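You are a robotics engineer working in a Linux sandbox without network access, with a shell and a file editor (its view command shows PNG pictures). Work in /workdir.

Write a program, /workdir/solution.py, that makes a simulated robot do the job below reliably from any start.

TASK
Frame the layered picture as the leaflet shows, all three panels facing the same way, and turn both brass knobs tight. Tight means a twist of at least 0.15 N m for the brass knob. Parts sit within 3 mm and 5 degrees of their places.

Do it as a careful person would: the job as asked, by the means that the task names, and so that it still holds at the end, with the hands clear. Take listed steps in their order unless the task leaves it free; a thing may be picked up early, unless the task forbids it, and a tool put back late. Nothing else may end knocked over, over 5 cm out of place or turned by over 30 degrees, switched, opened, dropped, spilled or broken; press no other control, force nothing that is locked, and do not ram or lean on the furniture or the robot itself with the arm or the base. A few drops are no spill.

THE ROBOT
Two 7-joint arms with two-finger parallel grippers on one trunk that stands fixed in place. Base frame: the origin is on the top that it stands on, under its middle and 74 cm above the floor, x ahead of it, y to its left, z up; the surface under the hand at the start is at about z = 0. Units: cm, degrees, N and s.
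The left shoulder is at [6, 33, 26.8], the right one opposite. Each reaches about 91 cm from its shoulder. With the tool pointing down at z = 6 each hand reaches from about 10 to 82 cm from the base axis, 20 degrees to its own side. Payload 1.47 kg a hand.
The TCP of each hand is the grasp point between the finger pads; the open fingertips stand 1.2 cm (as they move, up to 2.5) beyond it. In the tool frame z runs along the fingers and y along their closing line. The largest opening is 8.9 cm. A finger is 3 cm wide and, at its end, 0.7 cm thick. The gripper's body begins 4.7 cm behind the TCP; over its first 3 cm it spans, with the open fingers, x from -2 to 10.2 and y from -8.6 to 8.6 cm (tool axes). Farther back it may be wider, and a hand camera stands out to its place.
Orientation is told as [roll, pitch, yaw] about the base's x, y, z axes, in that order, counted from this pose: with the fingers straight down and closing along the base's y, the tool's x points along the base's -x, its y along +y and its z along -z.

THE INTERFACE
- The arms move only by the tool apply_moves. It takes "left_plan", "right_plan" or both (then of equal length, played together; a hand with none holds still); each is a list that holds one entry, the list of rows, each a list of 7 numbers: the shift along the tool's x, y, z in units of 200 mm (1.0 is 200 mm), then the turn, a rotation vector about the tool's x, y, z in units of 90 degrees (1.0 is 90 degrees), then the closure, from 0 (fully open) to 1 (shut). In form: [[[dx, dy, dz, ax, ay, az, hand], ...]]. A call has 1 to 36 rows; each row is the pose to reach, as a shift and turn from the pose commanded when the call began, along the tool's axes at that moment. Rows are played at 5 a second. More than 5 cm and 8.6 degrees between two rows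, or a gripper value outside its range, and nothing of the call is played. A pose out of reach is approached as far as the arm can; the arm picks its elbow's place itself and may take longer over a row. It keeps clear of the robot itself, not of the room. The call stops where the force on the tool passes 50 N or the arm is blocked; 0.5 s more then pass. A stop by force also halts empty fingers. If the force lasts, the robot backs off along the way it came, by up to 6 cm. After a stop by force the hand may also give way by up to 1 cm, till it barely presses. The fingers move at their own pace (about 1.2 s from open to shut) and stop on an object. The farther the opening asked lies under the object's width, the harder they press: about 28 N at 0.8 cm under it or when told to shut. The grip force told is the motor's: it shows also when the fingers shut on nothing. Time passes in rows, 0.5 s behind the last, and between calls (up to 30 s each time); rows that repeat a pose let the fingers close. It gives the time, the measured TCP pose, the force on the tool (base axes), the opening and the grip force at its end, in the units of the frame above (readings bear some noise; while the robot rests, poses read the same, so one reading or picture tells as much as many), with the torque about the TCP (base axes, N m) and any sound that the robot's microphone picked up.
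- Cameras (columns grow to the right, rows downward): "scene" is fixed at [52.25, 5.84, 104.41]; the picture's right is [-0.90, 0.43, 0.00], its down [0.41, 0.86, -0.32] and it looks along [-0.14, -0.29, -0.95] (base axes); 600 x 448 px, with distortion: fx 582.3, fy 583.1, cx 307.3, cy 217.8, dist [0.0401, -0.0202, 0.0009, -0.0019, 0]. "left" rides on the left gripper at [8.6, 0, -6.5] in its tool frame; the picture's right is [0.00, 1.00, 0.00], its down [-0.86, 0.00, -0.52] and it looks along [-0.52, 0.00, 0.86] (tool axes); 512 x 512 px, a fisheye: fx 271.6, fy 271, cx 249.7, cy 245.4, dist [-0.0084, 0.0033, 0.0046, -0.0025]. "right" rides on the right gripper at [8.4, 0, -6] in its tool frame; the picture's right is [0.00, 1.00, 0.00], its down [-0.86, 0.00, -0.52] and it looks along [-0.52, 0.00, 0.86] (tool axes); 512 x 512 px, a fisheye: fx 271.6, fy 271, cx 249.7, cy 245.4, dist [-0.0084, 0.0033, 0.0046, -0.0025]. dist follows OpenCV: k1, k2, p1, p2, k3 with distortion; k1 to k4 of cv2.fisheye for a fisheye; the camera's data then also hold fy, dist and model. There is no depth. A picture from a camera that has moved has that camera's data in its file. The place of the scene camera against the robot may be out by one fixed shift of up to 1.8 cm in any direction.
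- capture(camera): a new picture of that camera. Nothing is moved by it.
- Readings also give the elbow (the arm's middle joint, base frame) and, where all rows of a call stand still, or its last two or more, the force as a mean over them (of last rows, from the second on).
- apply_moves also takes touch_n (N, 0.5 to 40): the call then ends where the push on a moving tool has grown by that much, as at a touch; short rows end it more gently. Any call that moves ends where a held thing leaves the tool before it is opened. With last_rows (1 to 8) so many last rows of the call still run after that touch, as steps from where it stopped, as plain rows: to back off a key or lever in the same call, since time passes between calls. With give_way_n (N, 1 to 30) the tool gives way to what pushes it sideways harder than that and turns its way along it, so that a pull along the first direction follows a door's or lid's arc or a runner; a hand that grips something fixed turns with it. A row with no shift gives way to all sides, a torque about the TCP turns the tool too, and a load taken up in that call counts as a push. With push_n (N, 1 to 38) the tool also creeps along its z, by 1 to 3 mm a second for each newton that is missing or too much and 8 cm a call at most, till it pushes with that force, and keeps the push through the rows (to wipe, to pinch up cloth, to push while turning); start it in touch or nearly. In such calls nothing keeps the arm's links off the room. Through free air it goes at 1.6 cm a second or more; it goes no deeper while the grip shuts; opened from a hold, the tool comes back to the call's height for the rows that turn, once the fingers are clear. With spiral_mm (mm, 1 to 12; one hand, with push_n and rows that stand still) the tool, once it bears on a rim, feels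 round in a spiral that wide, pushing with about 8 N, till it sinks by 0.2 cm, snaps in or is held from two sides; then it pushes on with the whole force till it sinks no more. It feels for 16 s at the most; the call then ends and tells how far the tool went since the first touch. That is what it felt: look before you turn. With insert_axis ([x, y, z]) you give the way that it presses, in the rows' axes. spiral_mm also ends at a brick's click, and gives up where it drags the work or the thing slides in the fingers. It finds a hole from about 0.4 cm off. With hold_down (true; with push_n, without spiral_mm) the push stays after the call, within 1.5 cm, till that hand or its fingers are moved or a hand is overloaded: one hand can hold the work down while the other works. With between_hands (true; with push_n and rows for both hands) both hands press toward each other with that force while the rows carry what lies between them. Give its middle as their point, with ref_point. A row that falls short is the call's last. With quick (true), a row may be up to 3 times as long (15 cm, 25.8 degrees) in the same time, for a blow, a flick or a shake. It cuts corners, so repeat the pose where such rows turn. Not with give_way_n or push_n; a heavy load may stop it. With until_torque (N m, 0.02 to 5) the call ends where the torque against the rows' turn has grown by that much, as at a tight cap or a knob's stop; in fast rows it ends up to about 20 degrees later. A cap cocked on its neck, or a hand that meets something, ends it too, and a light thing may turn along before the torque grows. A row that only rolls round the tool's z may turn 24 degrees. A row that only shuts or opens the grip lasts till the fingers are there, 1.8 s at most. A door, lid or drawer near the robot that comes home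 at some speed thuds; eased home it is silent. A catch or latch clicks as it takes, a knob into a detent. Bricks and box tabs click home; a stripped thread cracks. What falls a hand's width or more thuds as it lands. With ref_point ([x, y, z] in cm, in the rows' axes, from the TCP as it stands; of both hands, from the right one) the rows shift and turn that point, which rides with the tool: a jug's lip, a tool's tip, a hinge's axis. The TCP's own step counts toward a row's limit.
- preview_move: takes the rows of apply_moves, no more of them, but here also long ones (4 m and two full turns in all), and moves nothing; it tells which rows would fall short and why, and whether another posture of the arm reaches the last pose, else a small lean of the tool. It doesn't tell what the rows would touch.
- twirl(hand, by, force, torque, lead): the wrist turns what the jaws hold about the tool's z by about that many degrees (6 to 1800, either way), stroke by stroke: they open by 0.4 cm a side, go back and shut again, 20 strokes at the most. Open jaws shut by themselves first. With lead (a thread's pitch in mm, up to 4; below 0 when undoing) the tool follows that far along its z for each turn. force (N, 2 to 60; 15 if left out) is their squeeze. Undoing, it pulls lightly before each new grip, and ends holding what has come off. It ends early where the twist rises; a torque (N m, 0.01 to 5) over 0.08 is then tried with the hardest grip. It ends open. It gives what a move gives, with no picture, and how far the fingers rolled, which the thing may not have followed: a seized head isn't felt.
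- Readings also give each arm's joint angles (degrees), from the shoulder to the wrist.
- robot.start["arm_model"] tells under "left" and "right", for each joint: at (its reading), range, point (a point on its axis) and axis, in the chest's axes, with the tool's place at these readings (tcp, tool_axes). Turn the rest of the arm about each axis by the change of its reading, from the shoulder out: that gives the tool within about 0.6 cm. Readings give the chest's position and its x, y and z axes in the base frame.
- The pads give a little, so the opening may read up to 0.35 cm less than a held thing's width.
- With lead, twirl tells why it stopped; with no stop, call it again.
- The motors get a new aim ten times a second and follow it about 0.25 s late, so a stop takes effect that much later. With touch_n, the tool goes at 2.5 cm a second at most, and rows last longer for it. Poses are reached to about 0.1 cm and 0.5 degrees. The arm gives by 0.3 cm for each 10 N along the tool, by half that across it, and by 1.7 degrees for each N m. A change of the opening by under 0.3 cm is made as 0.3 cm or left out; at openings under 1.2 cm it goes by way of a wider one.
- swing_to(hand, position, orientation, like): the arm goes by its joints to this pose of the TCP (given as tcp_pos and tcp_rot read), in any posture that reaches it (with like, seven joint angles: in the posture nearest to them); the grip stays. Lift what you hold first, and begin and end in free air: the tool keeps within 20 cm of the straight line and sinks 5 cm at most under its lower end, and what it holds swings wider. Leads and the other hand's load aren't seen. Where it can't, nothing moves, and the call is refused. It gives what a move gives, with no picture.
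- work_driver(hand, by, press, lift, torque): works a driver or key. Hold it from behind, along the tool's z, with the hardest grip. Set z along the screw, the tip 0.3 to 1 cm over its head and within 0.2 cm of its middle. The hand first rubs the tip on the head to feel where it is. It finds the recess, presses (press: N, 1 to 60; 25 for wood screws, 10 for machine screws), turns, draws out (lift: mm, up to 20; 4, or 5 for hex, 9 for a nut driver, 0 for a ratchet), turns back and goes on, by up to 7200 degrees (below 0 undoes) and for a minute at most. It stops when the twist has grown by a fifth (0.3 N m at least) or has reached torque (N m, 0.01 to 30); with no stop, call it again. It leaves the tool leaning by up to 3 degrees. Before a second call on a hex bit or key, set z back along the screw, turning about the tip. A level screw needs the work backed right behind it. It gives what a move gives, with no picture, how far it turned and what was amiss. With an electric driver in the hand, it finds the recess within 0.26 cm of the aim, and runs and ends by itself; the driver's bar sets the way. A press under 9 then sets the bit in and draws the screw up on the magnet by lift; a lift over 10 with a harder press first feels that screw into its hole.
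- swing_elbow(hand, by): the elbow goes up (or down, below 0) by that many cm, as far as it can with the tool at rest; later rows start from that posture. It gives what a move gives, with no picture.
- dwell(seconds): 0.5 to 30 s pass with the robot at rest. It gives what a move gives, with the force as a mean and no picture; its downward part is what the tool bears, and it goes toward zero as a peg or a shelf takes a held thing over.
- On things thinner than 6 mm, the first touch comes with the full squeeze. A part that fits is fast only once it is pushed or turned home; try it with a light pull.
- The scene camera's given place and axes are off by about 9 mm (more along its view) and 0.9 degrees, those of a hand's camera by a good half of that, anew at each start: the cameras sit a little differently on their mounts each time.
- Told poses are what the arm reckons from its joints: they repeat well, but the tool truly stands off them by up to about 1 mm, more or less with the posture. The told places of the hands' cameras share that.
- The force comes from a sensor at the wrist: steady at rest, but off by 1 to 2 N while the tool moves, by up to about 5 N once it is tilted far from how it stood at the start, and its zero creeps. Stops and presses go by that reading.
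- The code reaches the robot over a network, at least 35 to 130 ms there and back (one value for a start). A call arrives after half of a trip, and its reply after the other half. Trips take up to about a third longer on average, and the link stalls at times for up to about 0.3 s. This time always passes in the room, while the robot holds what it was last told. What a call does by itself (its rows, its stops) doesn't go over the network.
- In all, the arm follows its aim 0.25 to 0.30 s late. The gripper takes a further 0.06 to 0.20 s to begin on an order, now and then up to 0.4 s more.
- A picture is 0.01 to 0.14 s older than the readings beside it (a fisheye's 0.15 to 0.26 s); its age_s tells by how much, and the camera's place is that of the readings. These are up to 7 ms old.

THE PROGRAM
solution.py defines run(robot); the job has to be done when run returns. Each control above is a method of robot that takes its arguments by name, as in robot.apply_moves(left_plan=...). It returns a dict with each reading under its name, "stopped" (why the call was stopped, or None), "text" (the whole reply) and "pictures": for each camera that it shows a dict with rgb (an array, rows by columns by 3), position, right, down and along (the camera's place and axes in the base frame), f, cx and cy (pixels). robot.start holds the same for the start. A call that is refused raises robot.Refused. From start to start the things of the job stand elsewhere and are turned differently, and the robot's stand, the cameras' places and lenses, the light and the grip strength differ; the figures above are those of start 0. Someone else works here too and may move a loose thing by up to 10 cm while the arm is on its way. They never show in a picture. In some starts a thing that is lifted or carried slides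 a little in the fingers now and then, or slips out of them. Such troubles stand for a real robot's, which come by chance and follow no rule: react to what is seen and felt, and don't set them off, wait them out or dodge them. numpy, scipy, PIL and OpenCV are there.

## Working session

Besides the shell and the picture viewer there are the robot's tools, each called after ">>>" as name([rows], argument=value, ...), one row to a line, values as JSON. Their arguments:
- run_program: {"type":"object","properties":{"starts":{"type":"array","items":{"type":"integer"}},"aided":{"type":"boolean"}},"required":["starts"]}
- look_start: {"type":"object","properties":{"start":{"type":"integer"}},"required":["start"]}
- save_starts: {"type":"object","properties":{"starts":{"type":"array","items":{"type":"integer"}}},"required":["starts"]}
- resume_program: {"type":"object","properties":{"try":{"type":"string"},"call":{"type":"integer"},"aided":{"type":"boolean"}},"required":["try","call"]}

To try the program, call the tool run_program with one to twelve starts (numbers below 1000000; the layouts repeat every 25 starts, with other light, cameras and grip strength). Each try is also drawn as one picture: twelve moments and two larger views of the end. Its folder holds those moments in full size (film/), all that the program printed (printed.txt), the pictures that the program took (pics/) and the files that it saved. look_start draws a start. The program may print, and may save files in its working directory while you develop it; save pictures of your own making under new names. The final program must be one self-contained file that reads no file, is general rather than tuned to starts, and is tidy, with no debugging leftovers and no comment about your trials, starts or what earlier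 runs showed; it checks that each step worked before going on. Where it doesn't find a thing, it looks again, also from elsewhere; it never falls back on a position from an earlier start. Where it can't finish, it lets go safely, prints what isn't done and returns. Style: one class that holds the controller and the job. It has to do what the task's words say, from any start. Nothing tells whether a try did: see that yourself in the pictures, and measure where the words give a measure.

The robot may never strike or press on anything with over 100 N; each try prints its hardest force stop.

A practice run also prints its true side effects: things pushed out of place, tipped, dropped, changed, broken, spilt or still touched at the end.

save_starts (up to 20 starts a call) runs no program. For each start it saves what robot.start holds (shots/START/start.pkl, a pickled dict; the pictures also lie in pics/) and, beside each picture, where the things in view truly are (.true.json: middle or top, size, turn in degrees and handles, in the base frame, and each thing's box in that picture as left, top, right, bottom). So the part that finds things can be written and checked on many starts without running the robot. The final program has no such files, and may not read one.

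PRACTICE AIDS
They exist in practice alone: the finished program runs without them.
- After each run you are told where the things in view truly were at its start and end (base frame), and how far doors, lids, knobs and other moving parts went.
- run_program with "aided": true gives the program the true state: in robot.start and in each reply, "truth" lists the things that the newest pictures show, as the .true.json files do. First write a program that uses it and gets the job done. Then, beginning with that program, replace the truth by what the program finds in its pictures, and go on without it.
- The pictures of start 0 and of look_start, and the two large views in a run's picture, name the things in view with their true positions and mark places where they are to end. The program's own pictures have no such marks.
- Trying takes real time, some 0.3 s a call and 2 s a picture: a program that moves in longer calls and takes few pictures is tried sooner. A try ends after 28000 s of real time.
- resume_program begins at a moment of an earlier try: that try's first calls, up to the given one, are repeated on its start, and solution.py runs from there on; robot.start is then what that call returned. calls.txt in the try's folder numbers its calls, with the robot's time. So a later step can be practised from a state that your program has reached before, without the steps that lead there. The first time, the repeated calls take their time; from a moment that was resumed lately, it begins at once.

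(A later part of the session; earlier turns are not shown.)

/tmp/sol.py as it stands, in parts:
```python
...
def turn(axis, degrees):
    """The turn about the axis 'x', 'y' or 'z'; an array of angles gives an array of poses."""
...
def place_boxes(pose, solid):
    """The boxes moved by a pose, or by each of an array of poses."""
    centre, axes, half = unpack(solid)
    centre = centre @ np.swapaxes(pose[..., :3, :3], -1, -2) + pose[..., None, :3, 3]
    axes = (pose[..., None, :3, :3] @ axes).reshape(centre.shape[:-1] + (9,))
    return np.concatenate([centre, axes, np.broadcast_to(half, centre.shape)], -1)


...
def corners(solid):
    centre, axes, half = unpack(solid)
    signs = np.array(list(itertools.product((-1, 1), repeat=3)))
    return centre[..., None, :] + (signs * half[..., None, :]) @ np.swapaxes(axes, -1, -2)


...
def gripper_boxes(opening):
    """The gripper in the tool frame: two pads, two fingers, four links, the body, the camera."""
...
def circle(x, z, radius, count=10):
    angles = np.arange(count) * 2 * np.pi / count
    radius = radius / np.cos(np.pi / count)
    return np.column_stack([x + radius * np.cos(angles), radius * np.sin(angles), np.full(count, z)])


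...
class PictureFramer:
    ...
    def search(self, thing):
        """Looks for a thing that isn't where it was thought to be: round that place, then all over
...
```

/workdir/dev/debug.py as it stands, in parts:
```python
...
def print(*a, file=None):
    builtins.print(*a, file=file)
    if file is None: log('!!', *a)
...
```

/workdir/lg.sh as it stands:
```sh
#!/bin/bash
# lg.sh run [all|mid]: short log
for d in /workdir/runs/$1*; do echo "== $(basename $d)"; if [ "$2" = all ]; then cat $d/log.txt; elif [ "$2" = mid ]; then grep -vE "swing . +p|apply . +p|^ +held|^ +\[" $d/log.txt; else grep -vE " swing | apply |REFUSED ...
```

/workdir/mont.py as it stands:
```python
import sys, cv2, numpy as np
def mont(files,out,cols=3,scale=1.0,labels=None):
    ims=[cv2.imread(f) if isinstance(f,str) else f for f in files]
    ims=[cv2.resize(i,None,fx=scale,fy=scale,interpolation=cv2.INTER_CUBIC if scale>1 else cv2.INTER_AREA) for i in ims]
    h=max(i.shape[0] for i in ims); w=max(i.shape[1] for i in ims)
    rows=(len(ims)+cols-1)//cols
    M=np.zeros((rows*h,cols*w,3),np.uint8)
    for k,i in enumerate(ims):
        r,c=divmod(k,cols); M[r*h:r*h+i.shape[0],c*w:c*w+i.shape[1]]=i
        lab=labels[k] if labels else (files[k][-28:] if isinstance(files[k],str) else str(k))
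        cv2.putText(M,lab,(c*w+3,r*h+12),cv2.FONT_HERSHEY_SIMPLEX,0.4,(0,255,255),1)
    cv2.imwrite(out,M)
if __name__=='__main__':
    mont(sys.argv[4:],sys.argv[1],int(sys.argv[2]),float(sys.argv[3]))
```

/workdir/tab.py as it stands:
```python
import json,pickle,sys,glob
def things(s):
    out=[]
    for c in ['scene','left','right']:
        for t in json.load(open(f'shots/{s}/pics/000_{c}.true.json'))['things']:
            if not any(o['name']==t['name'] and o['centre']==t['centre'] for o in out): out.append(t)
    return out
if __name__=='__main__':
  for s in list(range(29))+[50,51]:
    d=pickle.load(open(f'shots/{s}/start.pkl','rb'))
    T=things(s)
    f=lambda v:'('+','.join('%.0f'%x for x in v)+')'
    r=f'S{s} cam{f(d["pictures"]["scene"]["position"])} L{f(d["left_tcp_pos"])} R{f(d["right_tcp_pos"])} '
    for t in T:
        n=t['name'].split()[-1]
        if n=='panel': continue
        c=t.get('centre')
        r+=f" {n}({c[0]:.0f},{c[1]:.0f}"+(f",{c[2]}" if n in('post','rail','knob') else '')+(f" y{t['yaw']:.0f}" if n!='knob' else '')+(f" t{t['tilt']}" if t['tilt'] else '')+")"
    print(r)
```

```bash
cd /workdir && python3 - <<'E'
__name__='x'
exec(open('t6.py').read())
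from scipy.optimize import least_squares
for key in [k for k in R if k[0]!='trunk']:
    b=np.array((6,-33) if key[0]=='own' else (6,33));P=[]
    for w,T in R[key]:
        c=corners(place_boxes(T,gripper_boxes(w)));c=((c[:,:,None]+c[:,None])/2).reshape(-1,3);r=np.linalg.norm(c[:,:2]-b,axis=1)+np.maximum(c[:,2]-33,0);P.append((c[r.argmin(),2],r.min(),w))
    P=np.array(P);print(key)
    for w in (6,1.3):
      print(' w',w,*[f'z{z}:{np.round(np.percentile(P[m,1],(0,50,100)),1)}' for z in range(-4,36,4) for m in [(P[:,0]>=z)&(P[:,0]<z+4)&(P[:,2]==w)] if m.any()])
E
./lg.sh 020_start224 | grep -v "ref plinth" | cut -c1-170; ./lg.sh 020_start224 mid | grep -E "twirl|touch" | cut -c1-150 | awk 'NR<24 || /twirl/'
```

```text
('own', "the arm would meet the robot's body")
 w 6 z0:[7.4 7.5 7.6] z4:[7.9 8.1 8.4] z8:[6.3 7.2 8.2] z12:[6.5 7.1 7.4] z16:[6.  6.7 7.2] z20:[5.7 6.  6.9] z24:[6.7 6.8 6.8]
 w 1.3 z0:[7.2 7.6 8.1] z4:[7.  7.8 8.5] z8:[6.5 7.7 8.4] z12:[6.3 7.  7.3] z16:[6.4 6.7 7. ] z20:[6.5 6.5 6.5]
('other', 'the arm would meet the other arm')
 w 6 z8:[ 7.5  8.5 11. ] z12:[ 6.2 10.  11.6] z16:[ 6.4 11.  12. ] z20:[10.7 12.7 13.1] z24:[ 7.1 13.  14. ] z28:[ 9.7 11.5 14.3] z32:[ 9.4 11.3 13.2]
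 w 1.3 z8:[7.6 8.6 9.6] z12:[6.8 8.1 9.6] z16:[ 6.  10.9 12. ] z20:[10.5 11.2 12.6] z24:[10.4 12.8 13.5] z28:[ 7.6  9.6 12.3] z32:[10.9 10.9 10.9]
('other', "the arm would meet the robot's body")
 w 6 z12:[5.4 5.4 6.8] z16:[5.2 6.7 7.3]
 w 1.3 z8:[7.6 7.6 7.6] z12:[6.9 7.  7.2] z16:[5.8 6.3 6.8]
== 020_start224
#29 INSTALL post t35
 calibrated right [8.56 .38 -6.8] err[.04 .01 0] tilt .0/0
 #48 examine post m0.62 lead26.9 [67.98 -70.33 1.92] err[-.02 -.03 .12] tilt 89.7/90
 #48 pick post right cost1.4 lean15 [-33. 50 -2. 67. 15. 53. 136.] grasp [2.14 0 7.98] [-.97 0 .26]
 #52 ref post m0.73 seen61 [0 .01 -.08 -.1 0 0] err[-.1 -.06 .12] tilt 89.7/90
 #57 put post final=False cost1.7 lean15 [1. 42. -2. 78. -10 71. -41.]
 #63 ref post m0.72 seen55 [.06 -.02 .02 -.21 -.5 -.19] err[.05 .01 .1] tilt 90.3/90
 #66 ref post m0.70 seen55 [0 0 0 -.06 -.04 -.13] err[.04 .03 .09] tilt 90.2/90
 #77 examine post m0.78 lead27.3 [65.58 -36.86 1.08] err[-.02 .04 .08] tilt 90.2/90
 #77 pick post right cost1.8 lean30 [-20 21. 6. 120 48. 31. -100] grasp [2.27 0 9.69] [-.87 0 -.5]
 #80 ref post m0.78 seen72 [0 -.01 .03 -.02 0 0] err[-.04 .01 .09] tilt 90.2/90
 #85 put post final=True cost0.8 lean60 [-38. -1. 1. 137. 39. 93. 30]
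 #90 ref post m0.68 seen65 [.03 .02 .01 .1 .01 -.14] err[.02 -.12 .1] tilt .2/0
 #93 ref post m0.70 seen65 [0 0 0 0 0 -.09] err[0 -.04 .05] tilt .2/0
!! Trying again: the post does not go into its place.
 #134 put post final=True cost0.8 lean60 [-38. -1. 0 137. 38. 93. 30]
 #137 ref post m0.73 seen65 [.03 -.02 .01 -.12 -.13 -.1] err[-.04 -.12 .02] tilt .3/0
 #140 ref post m0.76 seen65 [.05 0 -.01 -.01 -.31 -.08] err[.03 -.06 .04] tilt .3/0
 #156 examine post m0.71 lead12.9 [34.42 -33.14 9.63] err[.02 .06 .03] tilt .2/0
#156 INSTALL post t233
 #165 examine post m0.74 lead12.2 [65.69 -53.88 8.3] err[-.01 .02 0] tilt .2/0
 #165 pick post right cost0.1 lean0 [-21. 34. 2. 76. -1. 70 0] grasp [.2 0 11.33] [0 0 -1.]
 #169 ref post m0.76 seen50 [0 -.02 0 0 0 -.01] err[-.03 0 .01] tilt .2/0
 #174 put post final=True cost0.1 lean0 [-29. -19. -2. 141. -1. 59. -128.]
 #177 ref post m0.64 seen48 [0 .01 .03 .06 -.11 -.05] err[.01 .02 -.02] tilt .3/0
 #180 ref post m0.67 seen48 [.01 0 0 -.1 -.07 -.09] err[-.02 -.05 .03] tilt .3/0
 #193 examine post m0.76 lead10.2 [36.78 -51.95 9.66] err[.08 .05 .06] tilt .2/0
#193 INSTALL meadow t283
 #202 examine meadow m0.73 lead0.3 [15.76 -20.43 3.47] err[-.04 .07 -.23] tilt .1/0
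 #202 pick meadow right cost5.7 lean12 [90 -19. -4. 157. 163. -47. 153.] grasp [-3.25 0 5.6] [.17 0 -.98]
 #209 ref rack m0.62 seen247 [-.01 .09 .02 0 -.01 -.04] err[-.1 -.01 .03] tilt .0/0
!! Trying again: the fingers met something on their way to the meadow.
 #221 examine meadow m0.78 lead0.1 [15.76 -20.63 3.49] err[-.04 -.13 -.21] tilt .2/0
 #221 pick meadow right cost5.7 lean10 [-13. -31. 23. 163. -152. -52. -139.] grasp [2.5 0 5.85] [-.17 0 -.98]
 #234 ref rack m0.67 seen275 [.01 -.11 .01 0 .01 -.14] err[.03 -.07 .05] tilt .0/0
 #239 put meadow final=True cost2.0 lean10 [-21. -28. -6. 138. 5. 76. 55.]
 #248 ref meadow m0.65 seen56 [0 .02 0 -.07 .03 .01] err[.02 -.02 -.25] tilt .1/0
 #251 ref meadow m0.65 seen56 [-.01 0 0 -.06 .03 -.01] err[.02 -.04 -.16] tilt .2/0
 #266 examine meadow m0.63 lead0.0 [34.25 -42.78 5.27] err[.05 .02 -.23] tilt .3/0
#266 INSTALL hills t408
 #272 examine hills m0.65 lead0.7 [11.62 -23.54 5.19] err[.02 .06 -.21] tilt .3/0
 #272 pick hills right cost3.2 lean21 [83. -56. 2. 168. -8. 87. -42.] grasp [-2.75 0 9.14] [.34 0 -.94]
 #275 ref rack m0.59 seen232 [.09 .1 -.01 -.01 0 -.03] err[-.05 .02 .04] tilt .0/0
 #280 put hills final=True cost1.7 lean20 [-5. -39. 5. 143. -17. 74. -93.]
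 #285 ref hills m0.49 seen54 [.07 -.01 0 -.02 .04 -.16] err[-.01 -.01 -.24] tilt .2/0
 #288 ref hills m0.44 seen54 [.03 0 0 .02 0 .04] err[.01 -.02 -.2] tilt .1/0
 #308 examine hills m0.60 lead0.0 [35.55 -42.31 7.01] err[-.05 .19 -.19] tilt 1.6/0
#308 INSTALL sky t479
 #314 examine sky m0.57 lead57.9 [20.24 -17.15 7.23] err[.04 .15 .03] tilt 2.9/3
 #314 pick sky right cost0.9 lean10 [68. -52. -6. 162. -14. 75. -58.] grasp [-1. 0 12.14] [.17 0 -.98]
 #317 ref rack m0.58 seen119 [-.01 .05 0 .01 0 -.07] err[-.07 .03 .03] tilt .1/0
 #322 put sky final=True cost0.4 lean10 [-5. -34. -2. 133. -11. 79. -102.]
 #326 ref sky m0.53 seen60 [0 -.01 0 -.35 .01 -.01] err[.02 .1 .1] tilt .2/0
 #329 ref sky m0.55 seen60 [-.01 0 0 -.02 .04 -.1] err[-.03 .1 .06] tilt .1/0
 #346 examine sky m0.63 lead0.0 [37. -42.41 9.03] err[.1 -.11 .03] tilt .2/0
#346 INSTALL rail t546
 #352 examine rail m0.86 lead0.0 [48.17 -68.17 1.61] err[.07 -.07 .01] tilt .6/0
 #352 pick rail right cost0.7 lean1 [-41. 23. 0 108. 0 49. 24.] grasp [0 0 1.83] [0 0 -1.]
 #356 ref rail m0.82 seen84 [0 .02 .01 0 0 .04] err[.05 -.08 .03] tilt .6/0
 #361 put rail final=True cost0.1 lean0 [-21. -33. 3. 143. 2. 70 64.]
 #365 ref rail m0.75 seen72 [.03 .03 .08 .09 .07 -.05] err[-.07 -.05 .09] tilt .3/0
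 #368 ref rail m0.74 seen72 [0 0 .01 .07 -.01 -.01] err[-.06 -.07 .04] tilt .2/0
 #381 examine rail m0.75 lead0.0 [35.62 -42.47 16.19] err[-.08 .03 .09] tilt .9/0
#381 INSTALL knob t592
 #393 examine knob m0.58 lead1.1 [75.96 -67.89 1.24] err[-.04 -.09 .04] tilt 166.0/161
 #393 pick knob right cost2.0 lean14 [-30 60 11. 51. -17. 57. -151.] grasp [.8 0 -2.25] [0 0 1.]
 #397 ref knob m0.54 seen16 [-.06 -.01 -.01 0 0 0] err[-.07 -.04 .04] tilt 166.0/161
 #402 put knob final=False cost2.1 lean60 [-41. 46. 9. 90 41. 86. -142.]
 #406 ref knob m0.54 seen12 [-.08 -.02 0 .01 0 0] err[.04 -.11 .05] tilt 119.9/125
 #409 ref knob m0.61 seen12 [-.02 .01 0 .01 0 0] err[.09 -.1 -.04] tilt 119.9/125
 #421 examine knob False m0.26 lead2.4 [55.5 -38.08 1.22] err[.2 .72 .02] tilt 119.9/90
 #427 find_again knob 2 [55.26 -38.78 1.34] err[-.04 .02 .14] tilt 91.2/90
 #441 examine knob m0.73 lead7.7 [55.26 -38.9 1.27] err[-.04 -.1 .07] tilt 92.3/90
 #441 pick knob right cost1.0 lean2 [-7. 15. 2. 121. -4. 44. -89.] grasp [2.1 0 .3] [-1. 0 0]
 #444 ref knob m0.76 seen15 [0 .04 -.01 -.01 0 0] err[0 -.1 .07] tilt 92.3/90
 #449 put knob final=False cost2.5 lean60 [-41. 46. 9. 90 41. 85. -142.]
 #454 ref knob m0.65 seen11 [0 .05 -.02 .01 0 -.01] err[.04 -.11 0] tilt 30.1/28
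 #457 ref knob m0.68 seen11 [0 .02 0 0 0 0] err[.08 -.11 -.02] tilt 30.1/28
 #472 examine knob m0.60 lead0.0 [55.42 -38.77 1.2] err[-.08 .03 0] tilt .0/0
 #472 pick knob right cost0.7 lean0 [-8. 16. 2. 121. -1. 44. -128.] grasp [0 0 1.6] [0 0 -1.]
 #475 ref knob m0.69 seen15 [.02 -.03 0 0 0 0] err[-.04 .04 .01] tilt .0/0
 #480 put knob final=True cost0.8 lean0 [-3. -39. 2. 146. 2. 73. -8.]
 #483 ref knob m0.50 seen11 [.05 .01 0 0 0 0] err[.01 -.04 -.05] tilt .1/0
 #486 ref knob m0.54 seen11 [.02 0 0 0 0 0] err[.05 .02 -.01] tilt .1/0
 #502 examine knob m0.63 lead0.0 [34.27 -32.98 18.12] err[-.03 .02 .02] tilt .0/0
#502 INSTALL knob t916
 #508 examine knob m0.69 lead0.0 [57.72 -62.43 2.05] err[-.08 -.03 .05] tilt .0/0
 #508 pick knob right cost0.6 lean0 [-31. 31. 2. 95. -1. 54. -64.] grasp [0 0 1.6] [0 0 -1.]
 #511 ref knob m0.73 seen15 [.08 -.04 0 0 0 0] err[-.01 .03 .04] tilt .0/0
 #516 put knob final=True cost0.8 lean0 [-36. -22. 3. 134. 1. 68. -40]
 #519 ref knob m0.48 seen11 [-.03 .02 0 .01 0 0] err[.01 -.02 -.04] tilt .2/0
 #522 ref knob m0.42 seen11 [.02 .01 0 .01 0 0] err[-.02 .03 -.03] tilt .2/0
 #538 examine knob m0.52 lead0.0 [36.61 -52.18 18.09] err[-.09 .02 -.01] tilt .0/0
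!! The picture is framed and both knobs are tight.
!! done 8 calls 540 pics 101 real 2004 cpu 97
 #54 t92 apply r {'touch_n': 5} p[69.09 -70.4 3.92] F[1. 0 .3] w6.0 
 #56 t96 apply r {'touch_n': 15} p[69.09 -70.37 4.58] F[1.5 -.1 -.2] w4.59 
 #68 t118 apply r {'touch_n': 5} p[64.81 -37.71 3.53] F[-.9 .5 -.9] w4.59 
 #69 t120 apply r {'touch_n': 4} p[64.77 -37.68 3.17] F[-.9 .7 .4] w4.59 STOP row 6: touch
 #82 t137 apply r {'touch_n': 5} p[63.53 -38.85 3.16] F[2.5 -.6 .3] w5.97 
 #84 t140 apply r {'touch_n': 15} p[63.47 -38.83 3.83] F[1.9 -.3 -.9] w4.59 
 #96 t157 apply r {'touch_n': 9} p[34.73 -35.23 13.97] F[1.7 -.9 -1.3] w4.59 STOP row 7: touch
 #99 t160 apply r {'touch_n': 9} p[34.68 -35.4 13.99] F[1.3 -1.4 -1.6] w4.59 STOP row 7: touch
 #102 t164 apply r {'touch_n': 9} p[34.84 -35.29 13.95] F[1.6 -1.2 -1.8] w4.59 STOP row 6: touch
 #105 t168 apply r {'touch_n': 9} p[34.53 -35.28 13.85] F[1.8 -1.5 -1.6] w4.59 STOP row 8: touch
 #108 t172 apply r {'touch_n': 9} p[34.64 -35.09 13.98] F[1.3 -.9 -1.9] w4.59 STOP row 7: touch
 #111 t176 apply r {'touch_n': 9} p[34.84 -35.4 13.97] F[1.8 -1.2 -1.3] w4.59 STOP row 6: touch
 #114 t180 apply r {'touch_n': 9} p[34.51 -35.5 13.96] F[1.1 -1.3 -1.7] w4.59 STOP row 7: touch
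 #117 t184 apply r {'touch_n': 9} p[34.8 -35.08 13.97] F[1.5 -1.1 -1.7] w4.59 STOP row 6: touch
 #120 t188 apply r {'touch_n': 9} p[34.56 -35.09 13.95] F[1.5 -1.5 -1.1] w4.59 STOP row 7: touch
 #123 t192 apply r {'touch_n': 9} p[34.63 -35.53 13.96] F[1.3 -1.2 -1.6] w4.59 STOP row 6: touch
 #126 t196 apply r {'touch_n': 9} p[34.97 -35.31 13.94] F[1.4 -1.4 -1.6] w4.59 STOP row 7: touch
 #129 t200 apply r {'touch_n': 9} p[34.46 -35.22 13.95] F[1.2 -1. -1.3] w4.59 STOP row 7: touch
 #132 t204 apply r {'touch_n': 9} p[34.65 -34.95 13.98] F[1.7 -1.2 -1.2] w4.59 STOP row 6: touch
 #143 t217 apply r {'touch_n': 9} p[34.72 -35.24 13.93] F[1.4 -1. -1.5] w4.59 STOP row 6: touch
 #146 t221 apply r {'touch_n': 9} p[34.69 -35.34 13.06] F[1.6 -1.2 -2.5] w4.59 
 #147 t222 apply r {'touch_n': 10} p[34.7 -35.31 12.92] F[1.6 -1.3 -2.6] w4.59 
 #148 t224 apply r {'touch_n': 9} p[34.7 -35.34 12.46] F[1.3 -.6 -.8] w4.59 STOP row 8: touch
 #491 t826 twirl r {'by': 1800, 'force': 20, 'torque': .25, 'lead': 1.0} p[34.49 -32.86 20.07] F[-.3 .4 -.2] w3.93 fingers rolled=1130.0 strokes=7
 #494 t908 twirl r {'by': 1800, 'force': 20, 'torque': .25, 'lead': 1.0} p[34.43 -32.81 19.66] F[.2 .1 .6] w3.93 STOP the twist at the wrist rose to t
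 #527 t1015 twirl r {'by': 1800, 'force': 20, 'torque': .25, 'lead': 1.0} p[36.74 -52.21 20.12] F[.3 .2 .2] w3.87 fingers rolled=1140.0 strokes=7
 #530 t1098 twirl r {'by': 1800, 'force': 20, 'torque': .25, 'lead': 1.0} p[36.68 -52.14 19.96] F[.1 -.2 .1] w3.93 STOP the twist at the wrist rose to
```

```bash
cd /workdir && cat > t7.py <<'E'
exec(open('dev/off.py').read())
import re
from tab import things
im=np.full((500,1000,3),255,np.uint8)
for d in sorted(sum([glob.glob(f'runs/{r}*') for r in sys.argv[1:]],[])):
    n=int(d.split('start')[1])%25;yaw=[u for u in things(n) if 'plinth' in u['name']][0]['yaw'];Rz=turn('z',yaw)[:2,:2]
    for part in open(d+'/log.txt').read().split('pick ')[1:]:
        if not part.startswith('post') or 'final=True' not in part: continue
        lean=int(re.search(r'final=True cost\S+ lean(\d+)',part)[1])
        L=[(l,np.array(re.search(r' p\[(.*?)\]',l)[1].split(),float)) for l in part.split('final=True',1)[1].split('examine')[0].split('\n') if ' apply ' in l]
        T=[k for k,(l,p) in enumerate(L) if 'touch_n' in l];home=L[T[-1]][1];s=f'{d[5:]} lean{lean} '
        for k in T:
            a=L[k-1][1]-home;b=L[k][1]-home
            if a[2]<1.6: continue
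            x,y=a[:2]@Rz;x2,y2=b[:2]@Rz
            if b[2]<1.42: s+=f'({x:.2f},{y:.2f}>{x2:.2f},{y2:.2f} z{b[2]:.2f}) '
            else: s+='.'
            if b[2]>1: x,y=x2,y2
            cv2.circle(im,(int(250+500*(lean>40)+x*700),int(250-y*700)),5,(0,160,0) if b[2]<1 else (0,160,255) if b[2]<1.42 else (0,0,255),-1)
        print(s)
for o in (250,750):
    for r in (.035,.135): cv2.rectangle(im,(int(o-r*700),int(250-r*700)),(int(o+r*700),int(250+r*700)),(0,0,0))
cv2.imwrite('v/a.png',im)
E
python3 t7.py 009 017 020
```

```text
009_start0 lean15 (-0.00,0.07>-0.02,-0.03 z0.77) 
009_start0 lean0 (-0.12,0.05>-0.05,0.05 z0.76) Traceback (most recent call last):
  File "/workdir/t7.py", line 11, in <module>
    T=[k for k,(l,p) in enumerate(L) if 'touch_n' in l];home=L[T[-1]][1];s=f'{d[5:]} lean{lean} '
                                                               ~^^^^
IndexError: list index out of range
```

View /workdir/v/a.png

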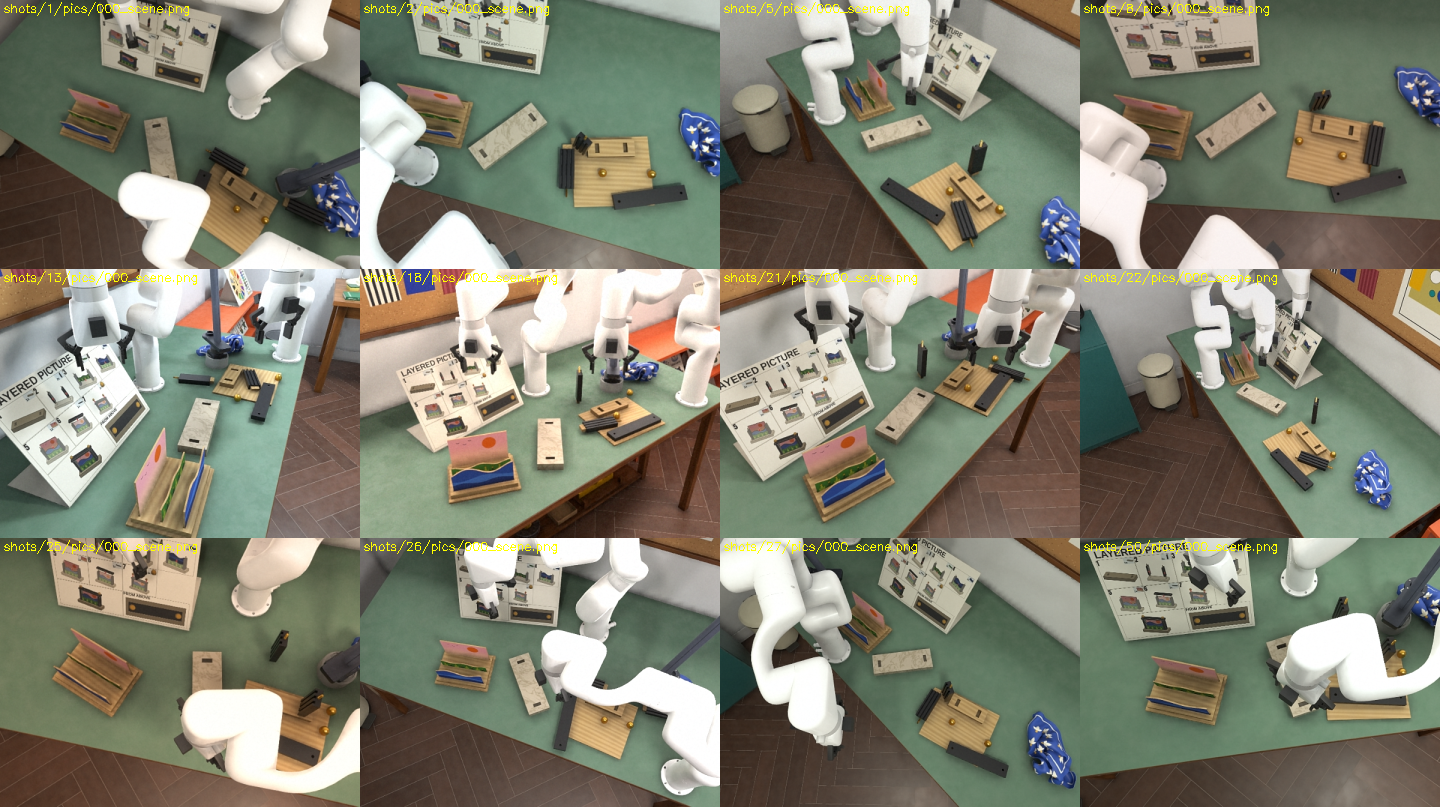

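```bash
cd /workdir && python3 t7.py 017 020 && python3 -c "
import cv2;im=cv2.imread('/workdir/v/a.png');cv2.imwrite('/workdir/v/a.png',cv2.resize(im,None,fx=.7,fy=.7,interpolation=cv2.INTER_AREA))"
```

```text
017_start0 lean15 (0.01,-0.01>0.03,-0.04 z0.84) 
017_start0 lean0 (-0.05,0.06>-0.02,-0.06 z0.73) 
017_start10 lean75 .(-0.10,0.03>-0.05,-0.02 z1.35) ...(0.00,0.04>-0.02,-0.01 z1.39) ...(-0.02,-0.25>-0.03,-0.14 z1.39) ..(-0.15,-0.09>-0.02,-0.07 z1.24) ...(0.00,-0.08>-0.08,-0.04 z1.35) ..........(-0.00,-0.09>-0.06,-0.05 z1.36) ..........(0.06,-0.08>0.01,-0.06 z0.84) 
017_start10 lean15 (0.06,0.06>-0.03,0.03 z0.73) 
017_start2 lean60 (0.08,-0.03>0.03,-0.02 z1.06) ....(0.10,0.03>0.12,-0.01 z1.38) .....(0.04,0.01>0.07,-0.01 z0.72) 
017_start2 lean0 (0.05,-0.02>-0.15,0.06 z0.70) 
017_start3 lean60 (0.01,0.09>-0.11,0.05 z1.36) .(-0.13,0.06>-0.13,0.04 z0.86) ...(-0.04,0.19>-0.13,0.10 z1.33) ...(0.00,0.17>-0.03,0.18 z1.38) ...(-0.04,0.02>-0.08,0.06 z1.37) ..........(-0.09,0.03>-0.05,0.03 z1.34) (-0.01,0.04>-0.01,0.09 z0.73) 
017_start3 lean15 (0.04,-0.01>-0.04,-0.05 z0.72) 
020_start212 lean60 (0.10,-0.04>0.02,-0.02 z0.62) 
020_start212 lean15 (0.09,-0.01>0.11,0.04 z0.68) 
020_start220 lean90 (-0.05,-0.02>-0.02,-0.00 z0.75) 
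020_start220 lean15 (0.04,-0.01>-0.01,0.07 z0.60) 
020_start224 lean60 ...(0.15,0.22>0.08,0.16 z1.39) ..........(-0.00,-0.02>0.00,0.01 z0.60) 
020_start224 lean0 (0.11,0.04>0.05,0.00 z0.69) 
```

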